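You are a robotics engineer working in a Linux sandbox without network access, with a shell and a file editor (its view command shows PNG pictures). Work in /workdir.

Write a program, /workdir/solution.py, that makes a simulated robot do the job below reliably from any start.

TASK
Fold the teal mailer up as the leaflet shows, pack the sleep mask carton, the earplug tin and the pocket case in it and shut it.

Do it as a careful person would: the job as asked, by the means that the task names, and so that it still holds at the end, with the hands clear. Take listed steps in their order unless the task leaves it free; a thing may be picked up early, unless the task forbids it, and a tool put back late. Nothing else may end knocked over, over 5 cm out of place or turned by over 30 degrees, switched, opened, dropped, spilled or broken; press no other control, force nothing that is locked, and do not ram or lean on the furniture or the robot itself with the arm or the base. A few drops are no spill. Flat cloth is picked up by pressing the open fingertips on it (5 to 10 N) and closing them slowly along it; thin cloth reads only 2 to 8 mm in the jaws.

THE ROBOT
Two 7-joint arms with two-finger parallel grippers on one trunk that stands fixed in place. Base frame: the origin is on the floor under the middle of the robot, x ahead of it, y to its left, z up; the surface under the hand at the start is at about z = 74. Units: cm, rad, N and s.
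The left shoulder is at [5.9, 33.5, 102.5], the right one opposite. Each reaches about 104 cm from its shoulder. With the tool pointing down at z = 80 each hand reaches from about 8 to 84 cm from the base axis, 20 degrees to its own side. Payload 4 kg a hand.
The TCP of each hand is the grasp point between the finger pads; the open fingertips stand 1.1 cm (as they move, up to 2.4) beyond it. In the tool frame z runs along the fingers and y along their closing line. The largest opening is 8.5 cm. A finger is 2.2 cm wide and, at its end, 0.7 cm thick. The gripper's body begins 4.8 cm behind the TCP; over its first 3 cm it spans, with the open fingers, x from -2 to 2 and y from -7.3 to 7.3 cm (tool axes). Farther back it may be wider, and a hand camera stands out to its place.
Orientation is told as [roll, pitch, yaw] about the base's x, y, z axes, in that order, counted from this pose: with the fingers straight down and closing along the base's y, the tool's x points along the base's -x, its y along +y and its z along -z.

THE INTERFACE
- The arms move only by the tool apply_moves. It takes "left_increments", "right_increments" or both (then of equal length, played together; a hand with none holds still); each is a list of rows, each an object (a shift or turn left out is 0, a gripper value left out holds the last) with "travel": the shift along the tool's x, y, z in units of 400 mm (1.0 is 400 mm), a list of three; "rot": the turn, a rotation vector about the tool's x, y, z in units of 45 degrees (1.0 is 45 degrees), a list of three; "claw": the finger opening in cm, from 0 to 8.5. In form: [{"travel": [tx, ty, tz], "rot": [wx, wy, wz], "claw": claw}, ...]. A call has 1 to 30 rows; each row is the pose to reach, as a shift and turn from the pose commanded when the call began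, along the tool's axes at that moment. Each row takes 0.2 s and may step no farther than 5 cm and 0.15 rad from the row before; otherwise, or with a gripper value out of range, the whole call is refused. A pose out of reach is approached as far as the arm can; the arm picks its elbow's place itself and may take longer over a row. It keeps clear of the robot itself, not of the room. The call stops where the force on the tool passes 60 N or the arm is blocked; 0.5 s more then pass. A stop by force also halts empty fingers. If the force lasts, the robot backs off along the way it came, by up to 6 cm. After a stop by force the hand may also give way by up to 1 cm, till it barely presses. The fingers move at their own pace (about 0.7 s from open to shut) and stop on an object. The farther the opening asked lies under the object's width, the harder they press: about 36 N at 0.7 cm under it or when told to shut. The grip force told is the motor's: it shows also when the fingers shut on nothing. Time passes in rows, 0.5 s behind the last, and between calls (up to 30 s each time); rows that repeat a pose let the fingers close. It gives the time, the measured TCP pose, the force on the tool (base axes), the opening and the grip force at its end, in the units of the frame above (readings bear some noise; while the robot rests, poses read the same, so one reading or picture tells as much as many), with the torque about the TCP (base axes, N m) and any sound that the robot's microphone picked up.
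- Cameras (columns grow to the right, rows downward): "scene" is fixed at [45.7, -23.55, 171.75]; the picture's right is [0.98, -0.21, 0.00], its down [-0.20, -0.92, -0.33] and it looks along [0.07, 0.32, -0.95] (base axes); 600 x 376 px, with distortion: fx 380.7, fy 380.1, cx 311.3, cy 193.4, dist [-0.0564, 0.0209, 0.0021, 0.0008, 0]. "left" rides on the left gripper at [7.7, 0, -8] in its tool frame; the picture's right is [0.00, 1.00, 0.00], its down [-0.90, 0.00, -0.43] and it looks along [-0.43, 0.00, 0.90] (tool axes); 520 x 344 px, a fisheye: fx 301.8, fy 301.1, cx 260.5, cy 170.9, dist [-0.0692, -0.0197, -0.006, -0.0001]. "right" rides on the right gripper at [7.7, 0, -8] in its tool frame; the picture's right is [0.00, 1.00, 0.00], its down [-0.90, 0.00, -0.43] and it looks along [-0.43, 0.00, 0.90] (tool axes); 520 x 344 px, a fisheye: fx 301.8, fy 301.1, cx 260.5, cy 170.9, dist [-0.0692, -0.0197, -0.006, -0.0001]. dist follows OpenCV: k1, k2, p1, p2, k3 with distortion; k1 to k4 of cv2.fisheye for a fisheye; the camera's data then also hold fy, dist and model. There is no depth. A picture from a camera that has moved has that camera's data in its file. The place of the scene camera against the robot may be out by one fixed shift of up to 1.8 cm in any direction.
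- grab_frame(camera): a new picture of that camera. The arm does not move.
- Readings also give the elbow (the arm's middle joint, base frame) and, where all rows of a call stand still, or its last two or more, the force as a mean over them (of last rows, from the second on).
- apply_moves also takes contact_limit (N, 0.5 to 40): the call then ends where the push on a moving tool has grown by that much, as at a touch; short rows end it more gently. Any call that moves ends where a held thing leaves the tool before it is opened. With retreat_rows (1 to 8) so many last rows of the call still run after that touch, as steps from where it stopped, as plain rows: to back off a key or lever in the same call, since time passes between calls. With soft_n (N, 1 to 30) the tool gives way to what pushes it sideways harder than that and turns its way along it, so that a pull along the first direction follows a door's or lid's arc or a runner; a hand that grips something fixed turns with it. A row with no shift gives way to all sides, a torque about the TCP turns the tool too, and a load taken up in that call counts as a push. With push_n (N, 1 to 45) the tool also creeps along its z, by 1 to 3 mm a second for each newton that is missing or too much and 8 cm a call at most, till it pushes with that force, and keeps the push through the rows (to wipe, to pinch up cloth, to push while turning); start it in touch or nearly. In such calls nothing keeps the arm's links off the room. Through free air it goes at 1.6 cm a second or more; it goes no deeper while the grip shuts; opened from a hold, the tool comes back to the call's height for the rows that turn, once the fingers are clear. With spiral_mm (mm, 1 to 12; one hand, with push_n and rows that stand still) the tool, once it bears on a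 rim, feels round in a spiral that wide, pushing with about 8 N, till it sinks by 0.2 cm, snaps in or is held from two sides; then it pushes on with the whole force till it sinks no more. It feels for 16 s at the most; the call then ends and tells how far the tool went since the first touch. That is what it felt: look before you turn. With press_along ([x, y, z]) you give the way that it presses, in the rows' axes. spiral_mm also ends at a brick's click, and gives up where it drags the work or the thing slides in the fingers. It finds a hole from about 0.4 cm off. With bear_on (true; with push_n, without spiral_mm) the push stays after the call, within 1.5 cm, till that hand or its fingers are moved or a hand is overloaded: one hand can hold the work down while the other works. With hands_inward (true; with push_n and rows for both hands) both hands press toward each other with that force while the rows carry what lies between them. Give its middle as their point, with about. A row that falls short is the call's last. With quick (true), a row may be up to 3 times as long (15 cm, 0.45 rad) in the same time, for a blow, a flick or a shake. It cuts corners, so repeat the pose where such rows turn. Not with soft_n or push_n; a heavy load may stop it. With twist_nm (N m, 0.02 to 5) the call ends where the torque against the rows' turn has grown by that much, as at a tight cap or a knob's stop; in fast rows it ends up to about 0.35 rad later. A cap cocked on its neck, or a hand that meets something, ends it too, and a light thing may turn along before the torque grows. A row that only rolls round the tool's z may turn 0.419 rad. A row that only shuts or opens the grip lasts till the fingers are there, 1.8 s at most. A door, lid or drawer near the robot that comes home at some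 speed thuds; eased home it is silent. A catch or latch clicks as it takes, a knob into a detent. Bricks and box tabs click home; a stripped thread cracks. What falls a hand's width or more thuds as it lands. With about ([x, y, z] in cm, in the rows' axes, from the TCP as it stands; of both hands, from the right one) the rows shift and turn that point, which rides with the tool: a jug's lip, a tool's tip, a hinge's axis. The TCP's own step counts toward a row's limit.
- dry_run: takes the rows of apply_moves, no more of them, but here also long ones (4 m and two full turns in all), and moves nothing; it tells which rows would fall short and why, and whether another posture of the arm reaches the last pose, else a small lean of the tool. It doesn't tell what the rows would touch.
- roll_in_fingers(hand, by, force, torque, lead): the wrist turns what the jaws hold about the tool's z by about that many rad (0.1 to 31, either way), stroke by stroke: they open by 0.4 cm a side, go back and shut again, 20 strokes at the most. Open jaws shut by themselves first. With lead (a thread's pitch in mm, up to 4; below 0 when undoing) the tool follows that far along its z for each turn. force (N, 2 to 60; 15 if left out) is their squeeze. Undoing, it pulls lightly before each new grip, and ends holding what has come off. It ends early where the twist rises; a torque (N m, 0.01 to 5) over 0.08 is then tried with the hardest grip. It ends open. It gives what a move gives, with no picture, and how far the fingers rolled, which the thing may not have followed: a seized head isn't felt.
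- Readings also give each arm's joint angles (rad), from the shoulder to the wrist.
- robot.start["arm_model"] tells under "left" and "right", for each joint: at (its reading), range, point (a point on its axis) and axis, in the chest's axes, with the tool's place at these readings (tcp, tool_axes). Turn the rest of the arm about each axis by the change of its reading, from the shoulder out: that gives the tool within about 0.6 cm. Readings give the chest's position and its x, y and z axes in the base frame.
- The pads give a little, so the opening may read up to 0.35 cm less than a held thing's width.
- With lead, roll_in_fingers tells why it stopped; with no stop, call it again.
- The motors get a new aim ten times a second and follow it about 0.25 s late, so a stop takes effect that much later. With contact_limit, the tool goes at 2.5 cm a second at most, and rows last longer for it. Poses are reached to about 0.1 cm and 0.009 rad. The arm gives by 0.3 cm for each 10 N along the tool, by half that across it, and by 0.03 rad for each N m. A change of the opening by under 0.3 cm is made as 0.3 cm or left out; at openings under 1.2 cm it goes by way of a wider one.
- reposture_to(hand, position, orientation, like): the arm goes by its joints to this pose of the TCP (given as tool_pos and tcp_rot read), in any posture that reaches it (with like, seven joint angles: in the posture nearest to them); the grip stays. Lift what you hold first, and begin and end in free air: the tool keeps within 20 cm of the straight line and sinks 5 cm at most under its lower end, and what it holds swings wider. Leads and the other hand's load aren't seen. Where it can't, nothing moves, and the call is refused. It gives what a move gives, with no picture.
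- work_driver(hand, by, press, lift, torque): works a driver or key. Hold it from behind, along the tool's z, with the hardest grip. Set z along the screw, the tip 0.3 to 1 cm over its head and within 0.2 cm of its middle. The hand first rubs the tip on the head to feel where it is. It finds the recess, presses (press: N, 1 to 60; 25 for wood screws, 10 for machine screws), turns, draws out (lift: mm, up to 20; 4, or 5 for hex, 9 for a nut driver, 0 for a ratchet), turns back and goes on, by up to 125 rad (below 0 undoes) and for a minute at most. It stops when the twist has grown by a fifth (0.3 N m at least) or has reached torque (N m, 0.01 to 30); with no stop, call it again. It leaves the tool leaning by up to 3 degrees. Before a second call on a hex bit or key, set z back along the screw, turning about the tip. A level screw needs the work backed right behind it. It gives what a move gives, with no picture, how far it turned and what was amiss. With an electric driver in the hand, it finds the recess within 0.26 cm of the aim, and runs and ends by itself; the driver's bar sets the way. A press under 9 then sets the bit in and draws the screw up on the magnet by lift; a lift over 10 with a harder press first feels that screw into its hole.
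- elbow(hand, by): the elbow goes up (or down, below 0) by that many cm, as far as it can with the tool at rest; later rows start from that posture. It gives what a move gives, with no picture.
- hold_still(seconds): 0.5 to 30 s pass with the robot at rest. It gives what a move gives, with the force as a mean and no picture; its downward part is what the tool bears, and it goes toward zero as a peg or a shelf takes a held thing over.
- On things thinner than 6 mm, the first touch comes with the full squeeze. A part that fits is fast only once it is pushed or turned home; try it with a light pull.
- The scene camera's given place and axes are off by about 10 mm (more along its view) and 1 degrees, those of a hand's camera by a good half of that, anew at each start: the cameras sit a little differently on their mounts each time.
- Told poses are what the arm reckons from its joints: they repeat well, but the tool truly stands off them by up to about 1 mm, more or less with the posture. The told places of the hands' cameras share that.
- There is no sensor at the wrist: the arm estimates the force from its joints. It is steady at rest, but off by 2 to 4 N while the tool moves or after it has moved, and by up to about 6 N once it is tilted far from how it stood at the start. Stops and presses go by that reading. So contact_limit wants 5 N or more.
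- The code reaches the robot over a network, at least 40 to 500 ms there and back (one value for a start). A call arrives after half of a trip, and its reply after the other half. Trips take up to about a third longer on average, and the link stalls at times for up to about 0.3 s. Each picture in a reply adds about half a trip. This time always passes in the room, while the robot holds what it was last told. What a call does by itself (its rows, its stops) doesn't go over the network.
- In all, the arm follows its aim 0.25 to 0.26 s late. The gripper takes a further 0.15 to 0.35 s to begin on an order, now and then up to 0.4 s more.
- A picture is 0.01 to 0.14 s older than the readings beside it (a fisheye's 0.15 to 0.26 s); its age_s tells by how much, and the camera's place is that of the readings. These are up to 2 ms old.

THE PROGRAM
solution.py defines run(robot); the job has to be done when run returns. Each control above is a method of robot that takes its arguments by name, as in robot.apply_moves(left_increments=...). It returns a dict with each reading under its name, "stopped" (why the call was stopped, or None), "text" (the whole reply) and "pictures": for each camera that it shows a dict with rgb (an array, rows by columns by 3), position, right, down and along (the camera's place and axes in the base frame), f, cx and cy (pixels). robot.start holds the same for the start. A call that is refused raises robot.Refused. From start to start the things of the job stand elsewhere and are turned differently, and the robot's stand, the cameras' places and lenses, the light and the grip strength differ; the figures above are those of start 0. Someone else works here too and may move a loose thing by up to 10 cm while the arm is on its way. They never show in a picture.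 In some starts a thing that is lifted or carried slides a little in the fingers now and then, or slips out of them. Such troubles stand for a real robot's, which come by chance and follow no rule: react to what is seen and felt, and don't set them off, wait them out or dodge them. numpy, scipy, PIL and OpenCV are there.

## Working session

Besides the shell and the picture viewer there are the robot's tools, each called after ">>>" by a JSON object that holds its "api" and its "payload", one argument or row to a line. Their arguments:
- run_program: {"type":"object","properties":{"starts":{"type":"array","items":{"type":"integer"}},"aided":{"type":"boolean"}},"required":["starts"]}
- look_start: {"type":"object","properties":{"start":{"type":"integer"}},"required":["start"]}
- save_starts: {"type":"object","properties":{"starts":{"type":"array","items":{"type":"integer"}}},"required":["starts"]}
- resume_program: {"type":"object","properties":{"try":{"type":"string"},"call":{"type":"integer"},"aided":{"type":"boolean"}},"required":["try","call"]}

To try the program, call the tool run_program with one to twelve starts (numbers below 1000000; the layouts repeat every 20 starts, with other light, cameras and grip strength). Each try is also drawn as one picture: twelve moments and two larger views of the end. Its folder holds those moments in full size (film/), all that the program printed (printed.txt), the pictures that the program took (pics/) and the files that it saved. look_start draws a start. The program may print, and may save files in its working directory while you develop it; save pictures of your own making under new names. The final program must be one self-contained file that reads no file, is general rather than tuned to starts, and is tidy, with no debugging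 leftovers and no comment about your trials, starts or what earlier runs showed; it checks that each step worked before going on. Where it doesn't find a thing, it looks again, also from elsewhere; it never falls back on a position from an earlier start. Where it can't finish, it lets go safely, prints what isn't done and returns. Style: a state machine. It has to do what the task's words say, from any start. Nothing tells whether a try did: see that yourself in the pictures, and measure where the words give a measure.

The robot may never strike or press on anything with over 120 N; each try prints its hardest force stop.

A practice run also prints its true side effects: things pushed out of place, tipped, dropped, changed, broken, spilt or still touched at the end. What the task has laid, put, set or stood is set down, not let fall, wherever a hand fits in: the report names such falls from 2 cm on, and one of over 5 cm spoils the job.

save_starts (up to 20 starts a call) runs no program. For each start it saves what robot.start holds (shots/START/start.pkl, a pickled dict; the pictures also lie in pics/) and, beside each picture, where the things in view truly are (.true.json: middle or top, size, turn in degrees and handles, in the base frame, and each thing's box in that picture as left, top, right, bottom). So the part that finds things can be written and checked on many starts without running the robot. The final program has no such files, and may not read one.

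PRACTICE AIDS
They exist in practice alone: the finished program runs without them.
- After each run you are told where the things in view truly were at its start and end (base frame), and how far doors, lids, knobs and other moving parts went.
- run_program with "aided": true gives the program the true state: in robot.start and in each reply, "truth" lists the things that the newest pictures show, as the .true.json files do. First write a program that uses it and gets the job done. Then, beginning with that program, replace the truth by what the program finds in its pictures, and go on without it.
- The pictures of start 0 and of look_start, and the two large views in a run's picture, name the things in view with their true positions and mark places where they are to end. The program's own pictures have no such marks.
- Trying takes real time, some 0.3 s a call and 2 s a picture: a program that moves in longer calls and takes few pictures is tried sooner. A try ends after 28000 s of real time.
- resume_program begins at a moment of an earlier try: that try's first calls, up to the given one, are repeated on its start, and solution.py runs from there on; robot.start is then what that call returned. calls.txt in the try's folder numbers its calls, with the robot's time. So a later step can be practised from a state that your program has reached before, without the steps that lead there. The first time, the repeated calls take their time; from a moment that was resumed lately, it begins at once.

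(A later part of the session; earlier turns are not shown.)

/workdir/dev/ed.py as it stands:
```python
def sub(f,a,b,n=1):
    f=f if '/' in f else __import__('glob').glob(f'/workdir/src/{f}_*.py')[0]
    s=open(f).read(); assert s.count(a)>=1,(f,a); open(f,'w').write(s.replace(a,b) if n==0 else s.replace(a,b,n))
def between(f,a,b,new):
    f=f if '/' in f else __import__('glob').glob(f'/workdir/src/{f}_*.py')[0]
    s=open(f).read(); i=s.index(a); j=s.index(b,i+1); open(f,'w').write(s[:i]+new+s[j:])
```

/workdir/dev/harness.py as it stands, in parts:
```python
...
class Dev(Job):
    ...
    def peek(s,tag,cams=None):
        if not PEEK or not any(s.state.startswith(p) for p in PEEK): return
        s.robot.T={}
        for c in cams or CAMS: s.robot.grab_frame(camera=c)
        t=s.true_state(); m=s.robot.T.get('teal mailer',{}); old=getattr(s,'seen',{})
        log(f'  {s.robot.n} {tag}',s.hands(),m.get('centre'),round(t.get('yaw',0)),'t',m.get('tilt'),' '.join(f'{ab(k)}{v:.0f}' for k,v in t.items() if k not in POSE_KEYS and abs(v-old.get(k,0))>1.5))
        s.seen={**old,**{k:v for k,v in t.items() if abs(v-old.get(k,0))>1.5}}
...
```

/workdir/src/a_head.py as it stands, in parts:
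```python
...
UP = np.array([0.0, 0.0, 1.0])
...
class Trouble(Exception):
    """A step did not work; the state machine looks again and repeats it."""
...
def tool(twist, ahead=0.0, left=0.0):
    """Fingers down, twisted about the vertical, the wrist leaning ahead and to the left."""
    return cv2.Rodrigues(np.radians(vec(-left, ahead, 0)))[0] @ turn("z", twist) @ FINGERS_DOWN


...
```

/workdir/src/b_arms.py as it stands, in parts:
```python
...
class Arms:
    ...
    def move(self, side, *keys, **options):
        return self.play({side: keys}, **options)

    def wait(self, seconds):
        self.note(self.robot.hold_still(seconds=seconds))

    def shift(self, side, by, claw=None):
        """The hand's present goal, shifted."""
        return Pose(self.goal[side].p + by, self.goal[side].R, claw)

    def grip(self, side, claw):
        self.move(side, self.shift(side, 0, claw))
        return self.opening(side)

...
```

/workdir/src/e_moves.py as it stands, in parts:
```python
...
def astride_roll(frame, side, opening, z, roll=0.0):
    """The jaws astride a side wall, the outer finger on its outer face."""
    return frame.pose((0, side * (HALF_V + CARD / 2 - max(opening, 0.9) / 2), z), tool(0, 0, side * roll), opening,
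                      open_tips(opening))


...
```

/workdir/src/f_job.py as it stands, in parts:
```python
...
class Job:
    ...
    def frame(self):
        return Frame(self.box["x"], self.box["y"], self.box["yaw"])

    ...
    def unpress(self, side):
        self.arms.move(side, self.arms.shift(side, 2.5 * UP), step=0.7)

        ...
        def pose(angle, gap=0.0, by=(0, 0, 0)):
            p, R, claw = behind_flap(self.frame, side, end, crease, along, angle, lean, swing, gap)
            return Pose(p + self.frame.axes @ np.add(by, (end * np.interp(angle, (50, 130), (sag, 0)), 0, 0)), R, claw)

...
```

```bash
cd /workdir; cat src/e_moves.py src/f_job.py src/z_run.py
```

```text
# ---------------------------------------------------------------- hand poses in the mailer's frame

WRIST_LIMIT = 64.0                   # the wrist keeps off the room's left wall


def hinged(angle, along, under=0.0):
    """(outward, up) from a crease to a point `along` a panel raised by `angle` and `under` its outer face."""
    c, s = cos_sin(angle)
    return along * c + under * s, along * s - under * c


def sweep(start, end, step=8.0):
    """Evenly spaced values or tuples from start to end."""
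    return np.linspace(start, end, 1 + max(1, int(np.ceil(np.max(np.abs(np.subtract(end, start))) / step))))


def open_tips(opening, x=0.0, y=0.0):
    return x, y, tip_length(max(opening, 1.0))


def view(side, target, twist, distance, ahead=0.0, left=0.0):
    """The hand's camera looks at a point of the room from that distance."""
    def make(more_ahead, more_left):
        R = tool(twist, ahead + more_ahead, left + more_left)
        return Pose(target - R @ (distance * unit((-0.23, 0, 1)) + vec(7.7, 0, -8)), R, 8.5)

    return within_reach(side, target, make)


def on_front_edge(frame, first, second, lean=0.0):
    """The two open fingertips in front of the front wall's crease, each at its (outward, up)."""
    a, b = vec(-HALF_U - first[0], -4.6, first[1]), vec(-HALF_U - second[0], 4.6, second[1])
    y, x = unit(b - a), -vec(cos_sin(lean)[0], 0, cos_sin(lean)[1])
    x = unit(x - y * (x @ y))
    return frame.pose((a + b) / 2, np.c_[x, y, np.cross(x, y)], 8.5, open_tips(8.5, -1.1))


def on_front_wall(frame, side, angle=90.0, along=3.0, claw=None, forward=0.0):
    """The jaws astride the front wall, which stands at that angle."""
    def pose(lean, angle=90.0, along=3.0, forward=0.0):
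        (out, up), (twist, v) = hinged(angle, along), (270, 3.3) if side == LEFT else (-90, -2.5)
        return frame.pose((-HALF_U - out - forward, v, CARD / 2 + up), turn("y", angle - 90) @ tool(twist, 0, lean), claw)

    return pose(roomy_lean(pose) if side == LEFT else -38, angle, along, forward)


def behind_back_wall(frame, angle, v=-5.0):
    """The shut right hand, from the right, on the outer face of the lid and, past upright, of the back wall."""
    out, up = hinged(angle, np.interp(angle, (95, 125), (9.0, 5.8)), np.interp(angle, (95, 157), (1.2, 0.9)))
    R = tool(np.interp(angle, (39, 85), (-68, 0)), np.interp(angle, (42, 85, 125, 157), (0, 20, 20, 5)),
             -np.interp(angle, (60, 95, 135), (80, 68, 35)))
    return frame.pose((HALF_U + out, v, CARD / 2 + up), R, 0)


def behind_flap(frame, side, end, crease, along, angle, lean, swing, gap=0.0):
    """The shut hand, from its side, on the outer face of an ear or wing whose upright crease is at (u, v, z)."""
    c, s = cos_sin(angle)
    out, inward = hinged(angle, along, CARD / 2 + 0.6 * abs(c) + 0.45 * abs(s) + gap)
    R = turn("z", side * np.interp(angle, (70, 150), (0, swing))) @ tool(90 * side, 0, lean * side)
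    return frame.pose((end * (crease[0] - inward), side * (crease[1] + out), crease[2]), R, 0)


def under_side_flap(frame, side, angle):
    """The inner finger's back carries the free edge of a side flap, which is raised by that angle."""
    lean, opening = np.interp(angle, (24, 62), (55, 0)), np.interp(angle, (45, 70), (0, 5))
    out, up = hinged(angle, 13.17, CARD / 2)
    return frame.pose((0, side * (HALF_V + out), CARD / 2 + up), tool(0, 0, lean * side), opening,
                      (0, -side * (opening / 2 + 0.9), tip_length(max(opening, 1.0)) - 2.3))


def rolling(frame, side, v, z):
    """The tip of the inner finger at (v, z), the jaws 5 cm open."""
    return frame.pose((0, side * v, z), tool(0), 5, open_tips(5, 0, -side * 2.85))


def astride_roll(frame, side, opening, z, roll=0.0):
    """The jaws astride a side wall, the outer finger on its outer face."""
    return frame.pose((0, side * (HALF_V + CARD / 2 - max(opening, 0.9) / 2), z), tool(0, 0, side * roll), opening,
                      open_tips(opening))


def on_back_ear(frame, side, back, above=0.0, claw=None):
    """The jaws astride a folded back ear, the back wall standing at that angle."""
    swing = turn("y", 90 - back)
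    R = swing @ tool(0, -20)
    return frame.pose(vec(HALF_U, side * 8.65, CARD / 2) + swing @ vec(-2.9, 0, 3.0) - above * R[:, 2], R, claw)


def on_lid_edge(frame, side, back, claw):
    """The jaws astride the upright lid, near its top corner on that side."""
    R = tool(90 * side, 0, 25 * side)
    return frame.pose(vec(HALF_U, side * 5.3, 16.1) - back * R[:, 2], R, claw)


def lid_and_tuck(lid, tuck):
    """In (u, z): the tuck's crease, and the directions and outer normals of the lid and the tuck."""
    def direction(angle):
        c, s = cos_sin(angle)
        return vec(-s, c), vec(c, s)

    return vec(HALF_U, RIM) + LID * direction(lid)[0], direction(lid), direction(lid + tuck)


def on_tuck(frame, lid, tuck, v=-5.2, claw=None):
    """The level right hand pinches the tuck from the right."""
    crease, _, (along, _) = lid_and_tuck(lid, tuck)
    (u, z), x = crease + 4.3 * along, -vec(along[0], 0, along[1])
    return frame.pose((u, v, z), np.c_[x, np.cross((0, 1, 0), x), (0, 1, 0)], claw)


def spanning(frame, first, second):
    """The right hand's fingertips at two points (u, z), from the first toward the second."""
    opening, way = min(8.5, np.linalg.norm(second - first)), unit(second - first)
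    u, z = first + way * opening / 2
    R = turn("y", -np.degrees(np.arctan2(way[1], way[0]))) @ tool(-90, 0, -20)
    return frame.pose((u, 2.5, z), R, opening, open_tips(opening, -1.1))


def cage(frame, lid, tuck, along, tuck_gap=0.0, lid_gap=0.0):
    """One fingertip on the outer face of the tuck, the other on that of the lid."""
    crease, (lid_way, lid_out), (tuck_way, tuck_out) = lid_and_tuck(lid, tuck)
    return spanning(frame, crease + along * tuck_way + (CARD / 2 + tuck_gap) * tuck_out,
                    crease - 3.3 * lid_way + (CARD / 2 + lid_gap) * lid_out)


def on_lid(frame, lid, height=0.0):
    """The rear fingertip on the lid, the other out in front of the box."""
    crease, (way, out), _ = lid_and_tuck(lid, 0)
    point = crease - 3.3 * way + CARD / 2 * out + (0, height)
    return spanning(frame, point + (-6, 0.3), point)


# ---------------------------------------------------------------- the state machine

EARS = [(name, side) for side in HAND for name in ("back ear", "front ear")]


class Job:
    """Each state does one step, checks it and returns the name of the next state."""

    TRIES = 4

    def __init__(self, robot):
        self.robot, self.arms = robot, Arms(robot)
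        self.errors = {side: np.zeros(6) for side in HAND}
        self.box, self.edge, self.tray = flat_blank(), None, None
        self.rolled = set()

    def run(self, state="survey"):
        troubles = {}
        while state:
            try:
                state = self.step(state)
            except (Trouble, self.robot.Refused) as trouble:
                troubles[state] = troubles.get(state, 0) + 1
                print(f"{state}: {trouble}")
                self.let_go()
                if troubles[state] == self.TRIES:
                    print(f"Not done: {state} and all that follows it.")
                    return

    def step(self, state):
        return getattr(self, state)()

    def let_go(self):
        arms = self.arms
        arms.goal = dict(arms.base)
        arms.play({side: [arms.shift(side, -0.7 * arms.goal[side].R[:, 2], max(4.0, arms.opening(side)))] for side in HAND})
        arms.play({side: [arms.shift(side, -9 * arms.goal[side].R[:, 2])] for side in HAND})
        arms.rest(*HAND)

    # ------------------------------------------------------------ looking

    @property
    def frame(self):
        return Frame(self.box["x"], self.box["y"], self.box["yaw"])

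    def shoot(self, side):
        reply = self.robot.grab_frame(camera=HAND[side])
        return Picture(side, reply["pictures"][HAND[side]], self.errors[side])

    def look(self, spans=None, sides=HAND, target=(2, 0, 5)):
        """Photograph the mailer with the free hands and measure its place and the angles in `spans`."""
        arms = self.arms
        arms.play({side: arms.way_home(side)[:1] + [view(side, self.frame.world(target), 35 * side, 34, -10, 30 * side)]
                   for side in sides})
        self.measure([self.shoot(side) for side in sides], spans or {})

    def measure(self, pictures, spans):
        spans = {"x": 2.0, "y": 2.0, "yaw": 6.0, **spans}
        self.box, support = fit_edges(pictures, fit_outline(pictures, self.box, spans)[0], spans)
        return support

    def expect(self, key, low, high=180):
        if not low <= self.box[key] <= high:
            raise Trouble(f"{key} stands at {self.box[key]:.0f} degrees")

    # ------------------------------------------------------------ where the mailer has room

    def clear_of_tray(self, x, y, yaw):
        """The pose, moved to the left as far as the low parts of the mailer need to pass the tray."""
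        placed = place_panels({**self.box, "x": x, "y": y, "yaw": yaw})
        card = np.vstack([SAMPLES[name][0] @ R.T + t for name, (R, t) in placed.items()])
        gaps = self.tray[:, None] - card[card[:, 2] < TABLE + 3, :2]
        return vec(x, y + np.max(gaps[abs(gaps[..., 0]) < 1.0, 1] + 1.0, initial=0.0), yaw)

    def route(self, x, count=12):
        """Poses from where the mailer lies to its working place at that x, square to the robot."""
        start = vec(*(self.box[key] for key in POSE_KEYS))
        return np.array([start] + [self.clear_of_tray(*pose)
                                   for pose in np.linspace(start, self.clear_of_tray(x, 14.0, 0.0), count)[1:]])

    # ------------------------------------------------------------ moves that several states share

    def press(self, side, point, R, depth, claw=0, slide=0.0):
        """Come down on a flat panel and hold it to the table."""
        at = open_tips(claw)
        low = vec(*point, CARD + 1.1 * abs(R[2, 0]) + (claw / 2 + 0.45) * abs(R[2, 1]))
        self.arms.move(side, self.frame.pose(low + 9 * UP, R, claw, at), self.frame.pose(low + UP, R, claw, at))
        self.arms.move(side, self.frame.pose(low, R, claw, at),
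                       self.frame.pose(low + (slide, 0, -depth), R, claw, at), step=0.5)
        if self.arms.force(side)[2] < 8:
            raise Trouble("the hand does not bear on the card")

    def unpress(self, side):
        self.arms.move(side, self.arms.shift(side, 2.5 * UP), step=0.7)

    def pinch(self, side):
        if not 0.12 < self.arms.grip(side, 0) < 0.75:
            raise Trouble("no card between the jaws")

    def take_front_wall(self, side):
        """Pinch the front wall and hold it upright."""
        forward = 3.5 * cos_sin(self.box["front"])[0]
        self.arms.move(side, *[on_front_wall(self.frame, side, 90, z, 6, forward) for z in (19, 4)],
                       on_front_wall(self.frame, side, claw=6))
        self.pinch(side)
        self.box["front"] = 90

    def leave_front_wall(self, side):
        self.arms.grip(side, 4)
        self.arms.move(side, on_front_wall(self.frame, side, along=13))
        self.box["front"] = 84

    def slide_to_working_place(self, side):
        """Draw the box over the table by its front wall, which that hand holds."""
        route = self.route(max(45.0, self.edge + 15))
        self.arms.move(side, *[on_front_wall(Frame(*pose), side) for pose in route[1:]], step=1.5)
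        self.box.update(zip(POSE_KEYS, route[-1]))

    def fold_flap(self, side, end, crease, along, start, most, lean, swing, sag=0.0):
        """Push an ear or a wing round its upright crease, far enough that it springs back to square.

        `sag` tells how far outside the crease's place the flap begins, as its wall leans outward.
        """
        def pose(angle, gap=0.0, by=(0, 0, 0)):
            p, R, claw = behind_flap(self.frame, side, end, crease, along, angle, lean, swing, gap)
            return Pose(p + self.frame.axes @ np.add(by, (end * np.interp(angle, (50, 130), (sag, 0)), 0, 0)), R, claw)

        self.arms.move(side, pose(start, 1.8, (0, 3 * side, 7)), pose(start, 1.8, (0, 3 * side, 1)), pose(start, 1.8),
                       *map(pose, sweep(start, most, 12)), step=3)
        self.arms.move(side, *map(pose, sweep(most - 15, 50, 20)), pose(50, 0, (0, 3 * side, 4)))

    # ------------------------------------------------------------ states

    def survey(self):
        """Find the mailer, learn from it how the hand cameras truly sit, and find the table's edge."""
        arms = self.arms
        for side in HAND:
            arms.move(side, arms.shift(side, vec(-4, 0, max(0.0, 106 - arms.goal[side].p[2])), 8.5))
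            arms.settle_posture(side)
        arms.play({side: [Pose(vec(33, 24 * side + 4, 110), tool(10 * side), 8.5)] for side in HAND})
        pictures = [self.shoot(side) for side in HAND]
        box = find_mailer(pictures, self.box)
        if box is None:
            raise Trouble("the mailer is not in sight")
        self.box = box
        for side in HAND:
            arms.rest(-side)
            for twist, ahead in ((10, 0), (90, 0), (175, -5)):
                arms.move(side, view(side, self.frame.world((5, 0, 0)), twist * side, 38, ahead))
                pictures.append(self.shoot(side))
        self.box, support = fit_edges(pictures, self.box, {"x": 3, "y": 3, "yaw": 5}, self.errors, (16, 12, 8, 5, 3, 3))
        self.edge = find_table_edge(pictures)
        self.pictures = pictures
        if np.concatenate(list(support.values())).mean() < 0.7 or self.edge is None:
            raise Trouble("the pictures do not agree")
        return "find_tray"

    def square_up(self):
        """Slide the flat blank, under a fingertip of each hand, until its lid points away from the robot."""
        arms = self.arms
        for _ in range(8):
            self.look(target=(5, 0, 0))
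            self.box["yaw"] = wrap(self.box["yaw"])
            route = self.route(self.edge + 15.3)
            change = route - route[0]
            if np.all(abs(change[-1]) < (0.8, 1.2, 4)):
                return "raise_front_wall"
            route = route[0] + 1.15 * change[np.all(abs(change) < (12, 12, 36), axis=1)]
            ears = [vec(8.5 * a, 10.8 * b, 0) for a in (1, -1) for b in (1, -1)]
            ear = max(ears, key=lambda e: (turn("z", route[:, 2].mean()) @ e)[1])

            def tips(poses, z):
                def tip(side, place):
                    return within_reach(side, place, lambda ahead, left: Frame().pose(
                        place - TABLE * UP, tool(45 * side, ahead, left), 0))

                return {side: [tip(side, Frame(*pose).world(side * ear + z * UP)) for pose in poses] for side in HAND}

            arms.play(tips(route[:1], 9))
            arms.play(tips(route[:1], 1.2))
            arms.play(tips(route[:1], -0.2), step=0.4)
            arms.play(tips(route, -0.2), step=1.0)
            arms.play(tips(route[-1:], 2), step=0.7)
            self.box.update(zip(POSE_KEYS, route[0] + 0.85 * (route[-1] - route[0])))
        raise Trouble("the blank does not follow the fingers")

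    def raise_front_wall(self):
        """The left hand pins the floor; the right one works its fingertips under the front wall and lifts it."""
        arms = self.arms
        arms.play({LEFT: [self.frame.pose((6, 5, 20), tool(180, 30, 10), 0)],
                   RIGHT: [view(RIGHT, self.frame.world((-8, 0, 0)), -20, 27, 0, -20)]})
        self.press(LEFT, (3.2, 2), tool(180, 36, 10), 1.4, slide=-0.7)
        self.measure([self.shoot(RIGHT)], {})
        frame, edge = self.frame, 6.25
        arms.move(RIGHT, *[on_front_edge(frame, (edge + 1, z), (edge + 1.5, z)) for z in (9, 0.5)])
        arms.move(RIGHT, on_front_edge(frame, (edge + 1, -0.25), (edge + 1.5, -0.25)), step=0.3)
        z, r = frame.local(arms.point(RIGHT, open_tips(8.5, -1.1)))[2] - 0.03, edge - 0.6
        arms.move(RIGHT, on_front_edge(frame, (edge + 1, z), (edge + 1.5, z)),
                  on_front_edge(frame, (r, z - 0.1), (r + 0.5, z)), step=0.4)
        arms.move(RIGHT, on_front_edge(frame, (r - 0.1, z + 1), (r + 0.5, z)),
                  on_front_edge(frame, (r + 0.5, z + 1), (r - 0.1, z)),
                  on_front_edge(frame, (r + 0.4, z + 0.6), (r - 0.2, z + 0.6)), pace=0.04)

        def carrying(angle):
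            c, s = cos_sin(angle)
            tip = (np.interp(angle, (60, 90), (r, 5.0)) * c,
                   np.interp(angle, (60, 90), (edge, 5.2)) * s - np.interp(angle, (22, 60, 90), (1.1, 1.2, 0)))
            return on_front_edge(frame, tip, tip, np.interp(angle, (15, 70), (0, 10)))

        arms.move(RIGHT, *map(carrying, sweep(22, 158, 10)), step=0.8)
        arms.wait(25)
        arms.move(RIGHT, *map(carrying, sweep(150, 90, 15)))
        arms.move(RIGHT, *[on_front_edge(frame, tip, tip, 10) for tip in ((3, 6), (edge, 8))], step=2)
        arms.move(RIGHT, frame.pose((-8, -18, 18), tool(-20, 0, -20), 8.5))
        self.unpress(LEFT)
        self.box.update({"front": 85, ("front ear", LEFT): -35, ("front ear", RIGHT): -35})
        self.look({"front": 50, ("front ear", LEFT): 25, ("front ear", RIGHT): 25})
        self.expect("front", 35)
        return "raise_back_wall"

    def raise_back_wall(self):
        """Crease the front wall, lift the blank by it so that a finger gets under the lid, and fold the back wall."""
        arms, frame = self.arms, self.frame
        waiting = behind_back_wall(frame, 39, -19)
        arms.move(RIGHT, waiting._replace(p=waiting.p + 8 * UP), waiting)
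        self.take_front_wall(LEFT)
        down, tilt = arms.goal[LEFT], turn(frame.axes[:, 0], -12)
        arms.move(LEFT, Pose(down.p + 14 * UP, tilt @ down.R, None), step=2, carrying=True)
        arms.move(RIGHT, behind_back_wall(frame, 39), step=2.5)
        arms.move(LEFT, down._replace(p=down.p + 6 * UP), down, step=1.5)
        self.leave_front_wall(LEFT)
        lean = roomy_lean(lambda lean: frame.pose((-1.5, 1, 0), tool(270, -12, lean)))
        self.press(LEFT, (-1.5, 1), tool(270, -12, lean), 0.8)
        arms.move(RIGHT, *[behind_back_wall(frame, a) for a in sweep(39, 105)])
        arms.move(RIGHT, *[behind_back_wall(frame, a) for a in sweep(97, 39)])
        self.unpress(LEFT)
        self.box.update(front=76, back=45)
        self.look({"front": 15, "back": 30}, [LEFT])
        self.expect("back", 25)
        frame = self.frame
        arms.move(LEFT, frame.pose((0, 18.5, 16), tool(270, 0, 15)))
        self.press(LEFT, (0, 18.5), tool(270, 0, 15), 1.1, claw=8)
        arms.move(RIGHT, *[behind_back_wall(frame, a) for a in sweep(42, 178, 6)], step=1.5)
        arms.move(RIGHT, *[behind_back_wall(frame, a) for a in sweep(170, 60, 10)], behind_back_wall(frame, 60, -19), step=2)
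        self.unpress(LEFT)
        self.box.update({"front": 70, "back": 82, ("back ear", LEFT): -20, ("back ear", RIGHT): -20})
        self.look({"front": 20, "back": 50, "lid": 10, ("back ear", LEFT): 20, ("back ear", RIGHT): 20})
        self.expect("back", 50)
        return "fold_left_ears"

    def fold_ears(self, side):
        """One hand holds the front wall upright while the other folds the two ears on its side."""
        self.arms.rest(side)
        self.take_front_wall(-side)
        self.slide_to_working_place(-side)
        self.look({"back": 10}, [side])
        room = (WRIST_LIMIT - side * self.box["y"] - 17) / 33.4 if side == LEFT else 1
        lean = np.degrees(np.arcsin(np.clip(room, 0.7, 0.9)))
        self.arms.move(side, self.frame.pose((3, 15 * side, 22), tool(90 * side, 0, 35 * side), 0))
        self.fold_flap(side, 1, (HALF_U + 0.3, EAR_V, 2.6), 3.8, self.box["back ear", side], 168, lean, 18 + 0.6 * (65 - lean),
                       2.6 / np.tan(np.radians(self.box["back"])) - 0.3)
        self.fold_flap(side, -1, (HALF_U, EAR_V, 3.0), 3.6, self.box["front ear", side], 162, lean, 0)
        ears = [ear for ear in EARS if ear[1] == side]
        self.box.update({ear: 80 for ear in ears})
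        self.look({"back": 10, **{ear: 80 for ear in ears}}, [side])
        for ear in ears:
            self.expect(ear, 60)

    def fold_left_ears(self):
        self.fold_ears(LEFT)
        self.leave_front_wall(RIGHT)
        self.look({"front": 10, "back": 10})
        return "fold_right_ears"

    def fold_right_ears(self):
        self.fold_ears(RIGHT)
        return "roll_right_side"

    def roll_side(self, side):
        """With the other hand on the front wall: raise a side flap, roll it over the ears and press its tabs home."""
        arms, frame, holder = self.arms, self.frame, -side
        down, under = arms.goal[holder], under_side_flap(frame, side, 24)
        pivot = frame.world((0, holder * HALF_V, 0))
        tipped = [Pose(pivot + R @ (down.p - pivot), R @ down.R, None)
                  for R in (turn(frame.axes[:, 0], side * angle) for angle in sweep(0, 18, 3))]
        outside = under._replace(p=under.p - 4 * under.R[:, 2])
        arms.move(side, outside._replace(p=outside.p + 13 * UP), outside)
        arms.move(holder, *tipped)
        arms.move(side, under, step=1.5)
        arms.move(holder, *tipped[::-1])
        arms.move(side, *[under_side_flap(frame, side, a) for a in sweep(24, 82, 6)], step=2)
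        arms.move(side, *[rolling(frame, side, *tip) for tip in ((8.2, 10.6), (6.5, 9.8), (5.2, 8.4), (4.7, 6.4))], step=1)
        self.peek("half")
        if not self.rolled:
            self.leave_front_wall(holder)
            arms.move(holder, *[on_back_ear(frame, holder, self.box["back"], above, 4) for above in (11, 5, 0)])
            self.pinch(holder)
            self.peek("pinched")
            arms.move(holder, *[on_back_ear(frame, holder, a) for a in sweep(self.box["back"], 94, 4)])
            self.peek("upright", ("scene", "left", "right"))
        arms.move(side, rolling(frame, side, 4.7, 5), rolling(frame, side, 4.7, 3.5), step=1)
        self.peek("3.5")
        for opening, z in ((3, 2.3), (2.4, 2.3), (1.9, 2.35), (1.5, 2.3), (1.2, 2.2), (0, 1.9)):
            arms.move(side, astride_roll(frame, side, opening, z), step=0.5)
            self.peek(f"o{opening}")
        for _ in range(8):
            if arms.opening(side) < 1.3:
                break
            arms.wait(2)
            self.peek("wait")
        arms.move(side, Pose(*astride_roll(frame, side, 1, 2.3)[:2], 3))
        arms.move(side, arms.shift(side, 7 * UP))
        self.peek("off")
        clicks = arms.clicks
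        arms.move(side, frame.pose((0, side * 8.2, 8), tool(0), 0))
        arms.move(side, frame.pose((0, side * 8.2, 4.8), tool(0)), step=0.3)
        self.peek(f"pressed {arms.clicks - clicks}")
        self.unpress(side)
        arms.grip(holder, 4)
        arms.move(holder, arms.shift(holder, -10 * arms.goal[holder].R[:, 2]))
        self.rolled.add(side)
        self.box.update({"front": 89, "back": 89, ("outer", side): 90, ("strip", side): 80, ("inner", side): 99,
                         ("back ear", side): 90, ("front ear", side): 90})
        self.look({("outer", side): 20, ("inner", side): 30, "lid": 10})
        self.expect(("outer", side), 84)

    def roll_right_side(self):
        self.roll_side(RIGHT)
        return "roll_left_side"

    def roll_left_side(self):
        self.arms.rest(LEFT)
        self.take_front_wall(RIGHT)
        self.slide_to_working_place(RIGHT)
        self.look({}, [LEFT])
        self.roll_side(LEFT)
        return "pack"

    def pack(self):
        return "fold_wings"

    def fold_wings(self):
        arms = self.arms
        for side in HAND:
            frame, wing = self.frame, ("wing", side)
            arms.move(side, frame.pose((6, 20 * side, 26), tool(90 * side, 0, 45 * side), 0))
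            arms.move(-side, on_lid_edge(frame, -side, 13, 5), on_lid_edge(frame, -side, 0, 5))
            self.pinch(-side)
            self.fold_flap(side, 1, (HALF_U, LID_V, 13.0), 4.0, 0, 168, 65, 25)
            arms.move(side, arms.shift(side, 8 * UP))
            arms.grip(-side, 5)
            arms.move(-side, on_lid_edge(frame, -side, 13, 5))
            self.box[wing] = 85
            self.look({wing: 60, "lid": 10})
            self.expect(wing, 75)
        return "shut_lid"

    def shut_lid(self):
        """The left hand holds the box down; the right one creases the tuck and steers it in behind the front wall."""
        arms, frame = self.arms, self.frame
        R = tool(180, 0, 60)

        def holding(v, z):
            return frame.pose((3.6, v, z), R, 0, (0, -0.7 * np.sign(R[2, 1]), 2.4))

        arms.move(LEFT, holding(16, 20), holding(16, 14), holding(10, 8.5), holding(8.6, 7.2))
        arms.move(LEFT, holding(8.6, 5.5), step=0.4)
        lid = self.box["lid"]
        arms.move(RIGHT, frame.pose((6, -22, 24), tool(-90, 0, -75), 4), frame.pose((6, -22, 22), tool(-180, 0, -85)),
                  on_tuck(frame, lid, 0, -14), on_tuck(frame, lid, 0))
        self.pinch(RIGHT)
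        bends = ((lid, 0), (42, 15), (80, 10), (42, 45), (42, 97), (42, 52))
        arms.move(RIGHT, *[on_tuck(frame, *b) for pair in zip(bends, bends[1:]) for b in sweep(*pair, 6)[1:]])
        arms.grip(RIGHT, 4)
        arms.move(RIGHT, on_tuck(frame, 42, 52, -18), frame.pose((-5, -18, 24), tool(-90, 0, -60), 8))
        self.peek("creased")
        arms.move(RIGHT, frame.pose((-4, -4, 23), tool(-90, 0, -20)), cage(frame, 43, 51, 4.8, 3, 3),
                  cage(frame, 43, 51, 4.8, 0.3, 0.6))
        bends = ((43, 51, 4.8, 0, 0.4), (58, 68, 4.8, 0, 0.4), (58, 82, 4.8, 0, 0.6), (51, 95, 4.8, 0, 0.6),
                 (45, 111, 4.8, 0, 0), (60, 110, 4.4, 0, 0), (70, 105, 3.2, 0, 0))
        for pair in zip(bends, bends[1:]):
            arms.move(RIGHT, *[cage(frame, *b) for b in sweep(*pair, 3)[1:]])
            self.peek(str(pair[1][:2]))
        arms.move(RIGHT, on_lid(frame, 70))
        arms.move(RIGHT, *[on_lid(frame, a) for a in (78, 85, 90, 93)], step=0.4)
        self.peek("shut")
        arms.move(RIGHT, on_lid(frame, 90, 8), step=0.6)
        self.unpress(LEFT)
        self.box.update(lid=88, tuck=90)
        self.look({"lid": 40})
        self.expect("lid", 84)
        arms.rest(*HAND)


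def run(robot):
    Job(robot).run()
```

```bash
cd /workdir; cat dev/harness.py dev/x_base.py dev/mk dev/lg dev/ed.py dev/vt.py; cat /tmp/x.py
```

```text
import json, traceback, pickle, glob, os, time
np.set_printoptions(precision=1,suppress=True,linewidth=200)
def log(*a): open('log.txt','a').write(' '.join(str(x) for x in a)+'\n')
KEY={'front wall':'front','back wall':'back','lid':'lid','tuck flap':'tuck'}
for _s in HAND:
    for _a,_b in (('front ear','front ear'),('back ear','back ear'),('outer wall','outer'),('wall top','strip'),('inner wall','inner'),('lid wing','wing')):
        KEY[f'{HAND[_s]} {_a}']=(_b,_s)
def ab(k): return k[:2] if isinstance(k,str) else HAND[k[1]][0]+''.join(w[0] for w in k[0].split())
class Wrapped:
    def __init__(s,robot): s.r=robot; s.start=robot.start; s.Refused=robot.Refused; s.n=0; s.T={}; s.all={}; s.last=robot.start
    def __getattr__(s,name):
        def f(**kw):
            r=getattr(s.r,name)(**kw); s.n+=1; s.last=r
            for t in r.get('truth') or []:
                if name=='grab_frame': s.T[t['name'].replace('teal mailer ','')]=t
            s.all.update(s.T)
            ex=[l[:200] for l in r['text'].split('\n') if not l.startswith(('left_','right_','chest','clock','left joints','right joints'))]
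            if ex and name!='grab_frame' and (r.get('stopped') or any('heard' in l or 'far as' in l for l in ex)): log('   !',s.n,ex)
            return r
        return f
class Dev(Job):
    def true_state(s):
        T=s.robot.T; st={KEY[n]:t['now'] for n,t in T.items() if n in KEY}
        if 'teal mailer' in T: m=T['teal mailer']; st.update(x=m['centre'][0],y=m['centre'][1],yaw=wrap(m['yaw']+90))
        return st
    def hands(s):
        F=s.frame
        return ' '.join(f"|{HAND[h][0]}{F.local(s.arms.point(h))} F{(s.arms.force(h)@F.axes).round(0)} o{s.arms.opening(h):.2f}" for h in HAND if F.local(s.arms.point(h))[2]<22)
    def peek(s,tag,cams=None):
        if not PEEK or not any(s.state.startswith(p) for p in PEEK): return
        s.robot.T={}
        for c in cams or CAMS: s.robot.grab_frame(camera=c)
        t=s.true_state(); m=s.robot.T.get('teal mailer',{}); old=getattr(s,'seen',{})
        log(f'  {s.robot.n} {tag}',s.hands(),m.get('centre'),round(t.get('yaw',0)),'t',m.get('tilt'),' '.join(f'{ab(k)}{v:.0f}' for k,v in t.items() if k not in POSE_KEYS and abs(v-old.get(k,0))>1.5))
        s.seen={**old,**{k:v for k,v in t.items() if abs(v-old.get(k,0))>1.5}}
    def shoot(s,side):
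        p=super().shoot(side); p.n=s.robot.n; return p
    def measure(s,pictures,spans,**kw):
        prior=dict(s.box); t0=time.time(); sup=super().measure(pictures,spans,**kw); t=s.true_state()
        rec=dict(pics=[(p.n,p.side) for p in pictures],prior=prior,spans=spans,errors=dict(s.errors),truth=t,state=s.state,fit=dict(s.box))
        pickle.dump(rec,open(f'look{s.robot.n:04d}.pkl','wb'))
        sh=np.concatenate(list(sup.values())).mean()
        keys=[k for k in t if k not in POSE_KEYS and (k in spans or abs(t[k]-s.box[k])>8)]
        log(f'  {s.robot.n} look',np.array([s.box[k] for k in POSE_KEYS]),'err',np.array([s.box[k]-t.get(k,np.nan) for k in POSE_KEYS]),f'sup {sh:.2f}',' '.join(f'{ab(k)} {s.box[k]:.0f}/{t[k]:.0f}' for k in keys))
        s.seen={**getattr(s,'seen',{}),**t}
        if TRUTH: s.box.update(t)
        s.robot.T={}
        return sup
    def look(s,*a,**k):
        s.robot.T={}; return super().look(*a,**k)
    def find_tray(s):
        T=s.robot.all
        if 'earplug tin' not in T:
            s.arms.move(RIGHT,view(RIGHT,vec(50,-18,74),-10,42)); s.shoot(RIGHT)
        c=np.array(T['earplug tin']['centre'])
        s.arms.rest(LEFT)
        for tw,ah,lf in ((-10,-12,0),(-90,0,22),(-170,0,0)):
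            s.arms.move(RIGHT,view(RIGHT,c,tw,30,ah,lf)); s.shoot(RIGHT)
        json.dump({k:v for k,v in T.items() if k in ('earplug tin','pocket case','sleep mask carton','order tray')},open('things.json','w'))
        t=T['order tray']; F=Frame(*t['centre'][:2],t['yaw'])
        s.tray=F.world([(7*a,12*b,0) for k in np.linspace(-1,1,25) for a,b in ((k,1),(k,-1),(1,k),(-1,k))])[:,:2]
        log('  edge',s.edge,'errors',s.errors[1],s.errors[-1])
        return 'square_up'
    def step(s,state):
        s.state=state; a=s.arms
        if 'clock' not in s.robot.last: a.note(s.robot.hold_still(seconds=0.5))
        keep={k:v for k,v in s.__dict__.items() if k not in ('robot','arms','pictures')}
        pickle.dump(dict(job=keep,arms=dict(base=a.base,goal=a.goal,clicks=a.clicks),n=s.robot.n,sig=sig(getattr(s.robot,'last',s.robot.start)),T=s.robot.all),open(f'ckpt{s.robot.n:04d}.pkl','wb'))
        log(f'{s.robot.n} == {state} t={a.reply["clock"]:.0f}')
        if state==STOP: return None
        try: return super().step(state)
        except (Trouble,s.robot.Refused) as e:
            log('  TROUBLE',s.robot.n,str(e)[:300],traceback.format_exc().split('\n')[-8:-2][0::2] if not isinstance(e,Trouble) or 'stands' not in str(e) else '',s.hands())
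            if HALT:
                for c in ('scene','left','right'): s.robot.grab_frame(camera=c)
                return None
            raise
def sig(r): return (round(r['clock'],1),)+tuple(np.round(r['left_tool_pos']+r['right_tool_pos'],1))
class U(pickle.Unpickler):
    def find_class(s,m,n): return globals()[n] if n in ('Pose','Thing') else super().find_class(m,n)
_dump=pickle.dump
def plain(o):
    if isinstance(o,Pose): return ('POSE',)+tuple(o)
    if isinstance(o,dict): return {k:plain(v) for k,v in o.items()}
    return o
def unplain(o):
    if isinstance(o,tuple) and len(o)==4 and isinstance(o[0],str) and o[0]=='POSE': return Pose(*o[1:])
    if isinstance(o,dict): return {k:unplain(v) for k,v in o.items()}
    return o
class pickle:
    import pickle as P
    dump=staticmethod(lambda o,f: _dump(plain(o),f))
    load=staticmethod(lambda f: unplain(pickle.P.load(f)))
def run(robot):
    try:
        job=Dev(Wrapped(robot)); state='survey'
        if robot.start['clock']>1:
            me=np.array(sig(robot.start)); best=None
            for f in sorted(glob.glob('/workdir/runs/*/ckpt*.pkl'))[::-1][:400]:
                c=pickle.load(open(f,'rb')); d=np.abs(np.array(c['sig'])-me); d=d[1:].max()+0.02*d[0]
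                if best is None or d<best[0]: best=(d,c,f)
            d,c,f=best; log('resume',f,round(d,2))
            job.__dict__.update(c['job']); job.arms.__dict__.update(c['arms']); job.robot.n=c['n']; job.robot.all=c['T']; state=c['job']['state']
            for h in HAND:
                if np.array_equal(job.arms.base[h].p,job.arms.goal[h].p): job.arms.goal[h]=job.arms.base[h]
        job.run(state); log(job.robot.n,'end',job.arms.reply['clock'])
    except Exception: log(traceback.format_exc()[-900:])

def fine(job,tag,cam='right',keys=(('outer',-1),('strip',-1),('inner',-1))):
    job.robot.T={}; job.robot.grab_frame(camera=cam); t=job.true_state()
    o,s,i=[t.get(k,np.nan) for k in keys]; r=np.radians
    v=8.83+6.3*np.cos(r(o))+0.7*np.cos(r(o+s))+6.405*np.cos(r(o+s+i)); z=0.135+6.3*np.sin(r(o))+0.7*np.sin(r(o+s))+6.405*np.sin(r(o+s+i))
    log(f'  {job.robot.n} {tag}',job.hands(),f'{o:.1f} {s:.1f} {i:.1f} tab v {v:.2f} z {z:.2f}')
def run(robot):
    try:
        job=Dev(Wrapped(robot)); c=pickle.load(open(CK,'rb')); job.__dict__.update(c['job']); job.robot.n=N0; job.robot.all=c['T']
        main(job,job.arms,job.frame)
    except Exception: log(traceback.format_exc()[-900:])
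#!/bin/bash
# usage: mk 'PEEK=[..]; ...'
cd /workdir; cat src/[a-f]_*.py > solution.py
echo "TRUTH=True; HALT=True; STOP=None; PEEK=[]; CAMS=('scene','left','right'); $1" >> solution.py
cat dev/harness.py >> solution.py; [ -n "$2" ] && cat $2 >> solution.py
python3 -c "import ast;ast.parse(open('solution.py').read())"
#!/bin/bash
cd /workdir; for D in $(ls -d runs/* | tail -${1:-1}); do echo $D; cat $D/log.txt; tail -${2:-5} $D/printed.txt 2>/dev/null | cut -c1-250; done; date
def sub(f,a,b,n=1):
    f=f if '/' in f else __import__('glob').glob(f'/workdir/src/{f}_*.py')[0]
    s=open(f).read(); assert s.count(a)>=1,(f,a); open(f,'w').write(s.replace(a,b) if n==0 else s.replace(a,b,n))
def between(f,a,b,new):
    f=f if '/' in f else __import__('glob').glob(f'/workdir/src/{f}_*.py')[0]
    s=open(f).read(); i=s.index(a); j=s.index(b,i+1); open(f,'w').write(s[:i]+new+s[j:])
import sys,glob,json,time
exec(''.join(open(f'/workdir/src/{f}.py').read() for f in ('a_head','b_arms','c_vision')))
np.set_printoptions(precision=2,suppress=True,linewidth=200)
def loadpic(f,err=None):
    d=json.load(open(f[:-4]+'.json')); d['rgb']=cv2.imread(f)[:,:,::-1]; s=1 if 'left' in f.split('/')[-1] else -1
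    p=Picture(s,d,np.zeros(6) if err is None else np.array(err[s])); p.file=f; return p
def draw(p,state,edges=True):
    im=np.clip((p.rgb[:,:,::-1]/p.white)**0.8*215,0,255).astype('u1').copy(); pl=place_panels(state)
    for n,(R,t) in pl.items():
        P=outline_samples(n,0.35)[0]@R.T+t; v=~hidden(P,p.position,pl)
        for q in p.project(P[v]): cv2.circle(im,(int(round(q[0])),int(round(q[1]))),0,(0,0,255),-1)
    if edges:
        for n,face,px,ac,found in match_edges(p,pl,3):
            for q,f in zip(px,found): cv2.circle(im,(int(round(q[0])),int(round(q[1]))),1,(0,255,255) if f else (255,0,255),-1)
    cv2.putText(im,p.file.split('/')[-1][:-4],(4,14),0,0.5,(0,255,255),1)
    return im
def sheet(ims,cols,out='/tmp/m.png',sc=1):
    ims=list(ims)
    while len(ims)%cols: ims.append(np.zeros_like(ims[0]))
    im=np.vstack([np.hstack(ims[i:i+cols]) for i in range(0,len(ims),cols)])
    cv2.imwrite(out,im if sc==1 else cv2.resize(im,None,fx=sc,fy=sc,interpolation=cv2.INTER_AREA))
CK='/workdir/runs/067_start6/ckpt0138.pkl'; N0=160
def main(job,arms,frame):
    side=RIGHT
    for o,z in ((4.6,1.6),(3.8,1.0),(3.0,0.8),(2.3,0.8),(1.7,0.8),(1.3,0.8),(0.95,0.7)):
        arms.move(side,astride_roll(frame,side,o,z),step=0.5); fine(job,f'{o}')
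    for cmd in (None,0.6,0.3,0):
        if cmd is not None: arms.move(side,astride_roll(frame,side,cmd,0.7)); fine(job,f'{cmd}')
        for k in range(3):
            arms.wait(2); fine(job,'wait')
            if arms.opening(side)<1.1: break
        if arms.opening(side)<1.1: break
    arms.move(side,astride_roll(frame,side,1,-0.3)._replace(claw=None),step=0.3); fine(job,'down')
    arms.wait(5); fine(job,'wait')
    arms.move(side,astride_roll(frame,side,1,0.7)._replace(claw=None))
    arms.grip(side,3); fine(job,'open')
    arms.move(side,arms.shift(side,8*UP)); fine(job,'off')
    arms.move(side,frame.pose((0,side*8.2,8),tool(0),0))
    for z in (6.2,5.4,4.8):
        arms.move(side,frame.pose((0,side*8.2,z),tool(0)),step=0.3); fine(job,f'press {z}')
    job.unpress(side); fine(job,'free')
```

```bash
cd /workdir; cat runs/070*/log.txt | cut -c1-220; cat > /tmp/e.py <<'EOF'
exec(open('/workdir/dev/ed.py').read())
between('f','        self.peek("3.5")','        self.unpress(side)\n        arms.grip(holder, 4)','''        for opening, z in ((4.6, 1.6), (3.8, 1.0), (3.0, 0.8), (2.3, 0.8), (1.7, 0.8), (1.3, 0.8)):
            arms.move(side, astride_roll(frame, side, opening, z), step=0.5)
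        for opening in (0.95, 0.6, 0.3, 0, 0):
            arms.move(side, astride_roll(frame, side, opening, 0.7))
            arms.wait(4)
            self.peek(f"o{opening}")
            if arms.opening(side) < 1.1:
                break
        else:
            raise Trouble("the roll does not close")
        arms.move(side, arms.shift(side, -UP), step=0.3)
        arms.wait(5)
        self.peek("down")
        arms.move(side, arms.shift(side, UP))
        arms.grip(side, 3)
        arms.move(side, arms.shift(side, 8 * UP))
        self.peek("off")
        arms.move(side, frame.pose((0, side * 8.2, 8), tool(0), 0))
        arms.move(side, frame.pose((0, side * 8.2, 4.8), tool(0)), step=0.3)
        self.peek("pressed")
''')
sub('f','("strip", side): 80, ("inner", side): 99','("strip", side): 91, ("inner", side): 88')
EOF
python3 /tmp/e.py; dev/mk "PEEK=['roll','fold_w','shut']; CAMS=('left','right')"
```

```text
  162 4.6 |l[2.6 8.7 3.1] F[3. 2. 5.] o0.27 |r[-0.  -6.7  1.3] F[ 1. -3.  2.] o4.67 89.4 98.1 45.3 tab v 4.33 z 1.24
  164 3.8 |l[2.6 8.7 3.1] F[2. 2. 5.] o0.27 |r[-0.1 -7.1  0.8] F[ 2. -0.  2.] o3.81 89.8 98.3 55.1 tab v 5.27 z 0.62
  166 3.0 |l[2.5 8.6 3.1] F[2. 1. 5.] o0.27 |r[-0.  -7.5  0.7] F[ 1. -1.  1.] o3.08 89.7 98.2 61.9 tab v 5.96 z 0.33
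  168 2.3 |l[2.6 8.5 3.1] F[2. 1. 6.] o0.27 |r[ 0.  -7.8  0.9] F[-1.  3.  1.] o2.57 89.2 88.5 75.9 tab v 6.41 z 0.32
  170 1.7 |l[2.5 8.5 3.1] F[1. 0. 8.] o0.32 |r[-0.1 -8.1  0.9] F[-1.  1.  1.] o1.89 89.2 75.3 95.9 tab v 7.18 z 0.31
  172 1.3 |l[2.5 8.5 3.1] F[1. 0. 8.] o0.32 |r[-0.  -8.3  0.9] F[-0.  1. -1.] o1.56 89.5 71.6 102.4 tab v 7.50 z 0.30
  174 0.95 |l[2.5 8.5 3.1] F[1. 0. 7.] o0.32 |r[ 0.  -8.5  0.9] F[0. 0. 2.] o1.16 89.9 69.5 108.7 tab v 7.97 z 0.28
  176 wait |l[2.5 8.5 3.1] F[2. 0. 7.] o0.32 |r[ 0.  -8.5  0.9] F[0. 0. 2.] o1.16 89.9 69.4 109.0 tab v 8.00 z 0.28
  178 wait |l[2.5 8.5 3.1] F[2. 0. 7.] o0.32 |r[ 0.  -8.5  0.9] F[ 0. -0.  2.] o1.12 89.9 69.4 109.2 tab v 8.02 z 0.28
  180 wait |l[2.5 8.5 3.1] F[2. 0. 7.] o0.32 |r[ 0.  -8.5  0.9] F[ 0. -0.  3.] o1.12 89.9 69.3 109.4 tab v 8.03 z 0.28
  182 0.6 |l[2.5 8.5 3.1] F[1. 1. 7.] o0.27 |r[-0.  -8.5  0.9] F[-0.  0.  3.] o0.95 90.0 71.1 109.0 tab v 8.18 z 0.26
  184 wait |l[2.5 8.5 3.1] F[1. 1. 7.] o0.27 |r[-0.  -8.5  0.9] F[0. 1. 3.] o0.95 89.9 71.9 108.3 tab v 8.19 z 0.25
  186 down |l[2.5 8.5 3.1] F[2. 1. 7.] o0.27 |r[ 0.1 -8.5  0.4] F[-3. -3. 11.] o0.95 89.8 80.1 100.2 tab v 8.17 z 0.15
  188 wait |l[2.5 8.5 3.1] F[2. 1. 7.] o0.27 |r[ 0.1 -8.5  0.3] F[-2. -3. 11.] o0.95 89.8 80.1 100.2 tab v 8.17 z 0.15
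  191 open |l[2.5 8.5 3.1] F[2. 0. 7.] o0.27 |r[ 0.  -8.6  0.7] F[ 1. -2.  0.] o2.99 89.6 80.2 99.1 tab v 8.06 z 0.15
  193 off |l[2.5 8.5 3.1] F[1. 0. 7.] o0.27 |r[-0.  -8.5  8.7] F[ 1. -4. -2.] o2.99 89.6 80.2 99.1 tab v 8.06 z 0.15
  196 press 6.2 |l[2.5 8.5 3.1] F[1. 0. 7.] o0.27 |r[ 0.  -8.1  6.7] F[-1. -4.  7.] o0.00 90.4 80.2 99.1 tab v 8.06 z 0.14
  198 press 5.4 |l[2.5 8.5 3.1] F[2. 0. 6.] o0.27 |r[ 0.  -8.1  6.6] F[-2. -6. 16.] o0.00 90.4 89.0 91.3 tab v 8.16 z 0.04
  200 press 4.8 |l[2.5 8.5 3.1] F[2. 1. 6.] o0.27 |r[ 0.  -8.1  6.5] F[-4. -9. 23.] o0.00 90.4 94.0 86.3 tab v 8.17 z -0.02
  202 free |l[2.5 8.5 3.1] F[1. 1. 7.] o0.27 |r[ 0.  -8.3  7.3] F[-0. -3. -3.] o0.00 89.6 92.9 86.4 tab v 8.05 z 0.00
```

>>> {"api": "resume_program", "payload": {
  "try": "067_start6",
  "call": 138,
  "aided": true
}}

```text
start 6: the program ran to its end; ended at 658 s after 166 calls; force stops 0; side effects: none; picture: runs/071_start6/film.png
truly, at the start (base frame, cm): teal mailer middle [41.0, 30.4, 74.1], turned -86.0 degrees; sleep mask carton middle [46.2, -4.3, 75.3], turned -78.0 degrees; teal mailer inside top [41.4, 30.4, 74.3], turned -86.0 degrees; earplug tin middle [38.8, -5.6, 75.3], turned -90.0 degrees; pocket case middle [32.0, -7.1, 75.3], turned -74.0 degrees; teal mailer left lid wing middle [57.8, 41.5, 74.1], turned to 0.0 degrees (shut 90.0, open 0.0); teal mailer lid middle [58.4, 31.5, 74.1], turned to -0.0 degrees (shut 90.0, open 0.0); order tray middle [39.3, -5.5, 74.5], turned -80.0 degrees; teal mailer left back ear middle [48.9, 41.9, 74.1], turned to 0.0 degrees (shut 90.0, open 0.0); teal mailer back wall middle [49.8, 30.9, 74.1], turned to -0.0 degrees (shut 90.0, open 0.0); teal mailer tuck flap middle [66.6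, 32.0, 74.1], turned to -0.0 degrees (shut 90.0, open 0.0); teal mailer left outer wall middle [40.2, 42.3, 74.1], turned to -0.0 degrees (shut 90.0, open 0.0); teal mailer right inner wall middle [42.2, 11.5, 74.1], turned to 0.0 degrees (shut 90.0, open 0.0); teal mailer right lid wing middle [59.0, 21.5, 74.1], turned to 0.0 degrees (shut 90.0, open 0.0); teal mailer left wall top middle [40.0, 45.8, 74.1], turned to 0.0 degrees (shut 90.0, open 0.0); leaflet middle [82.3, 28.4, 87.3], turned -105.0 degrees
truly, at the end (base frame, cm): teal mailer middle [46.7, 12.6, 74.1], turned -94.0 degrees; sleep mask carton middle [46.2, -4.3, 75.3], turned -78.0 degrees; teal mailer inside top [47.1, 12.6, 74.3], turned -94.0 degrees; earplug tin middle [38.8, -5.6, 75.3], turned -90.0 degrees; pocket case middle [32.0, -7.1, 75.3], turned -74.0 degrees; teal mailer tuck flap middle [41.4, 12.9, 88.8], turned to 12.2 degrees (shut 90.0, open 0.0); teal mailer right lid wing middle [46.1, 4.8, 82.2], turned to 88.1 degrees (shut 90.0, open 0.0); teal mailer left lid wing middle [47.1, 19.5, 82.3], turned to 109.0 degrees (shut 90.0, open 0.0); teal mailer right wall top middle [46.2, 4.1, 80.4], turned to 92.3 degrees (shut 90.0, open 0.0); teal mailer lid middle [48.1, 12.5, 84.0], turned to 49.8 degrees (shut 90.0, open 0.0); teal mailer left wall top middle [47.2, 21.6, 80.6], turned to 64.8 degrees (shut 90.0, open 0.0); teal mailer left inner wall middle [47.1, 19.0, 78.7], turned to 71.8 degrees (shut 90.0, open 0.0); teal mailer right outer wall middle [46.1, 3.8, 77.3], turned to 89.6 degrees (shut 90.0, open 0.0); teal mailer left front ear middle [44.1, 21.3, 77.2], turned to 89.2 degrees (shut 90.0, open 0.0); teal mailer left outer wall middle [47.2, 21.7, 77.3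], turned to 85.6 degrees (shut 90.0, open 0.0); teal mailer front wall middle [41.0, 12.9, 77.3], turned to 89.7 degrees (shut 90.0, open 0.0)
truly, parts that move: teal mailer left lid wing turns from 90 (shut) to 0 (open) degrees: 0 at the start, 0 to 165.3 on the way, 109 at the end; teal mailer lid turns from 90 (shut) to 0 (open) degrees: -0 at the start, -1.6 to 89.4 on the way, 49.8 at the end; teal mailer left back ear turns from 90 (shut) to 0 (open) degrees: 0 at the start, -21.4 to 154.4 on the way, 89.2 at the end; teal mailer back wall turns from 90 (shut) to 0 (open) degrees: -0 at the start, -0 to 147.8 on the way, 90.3 at the end; teal mailer tuck flap turns from 90 (shut) to 0 (open) degrees: -0 at the start, -7.7 to 107.4 on the way, 12.2 at the end; teal mailer left outer wall turns from 90 (shut) to 0 (open) degrees: -0 at the start, -0 to 90.4 on the way, 85.6 at the end; teal mailer right inner wall turns from 90 (shut) to 0 (open) degrees: 0 at the start, 0 to 110 on the way, 87 at the end; teal mailer right lid wing turns from 90 (shut) to 0 (open) degrees: 0 at the start, 0 to 165 on the way, 88.1 at the end
```

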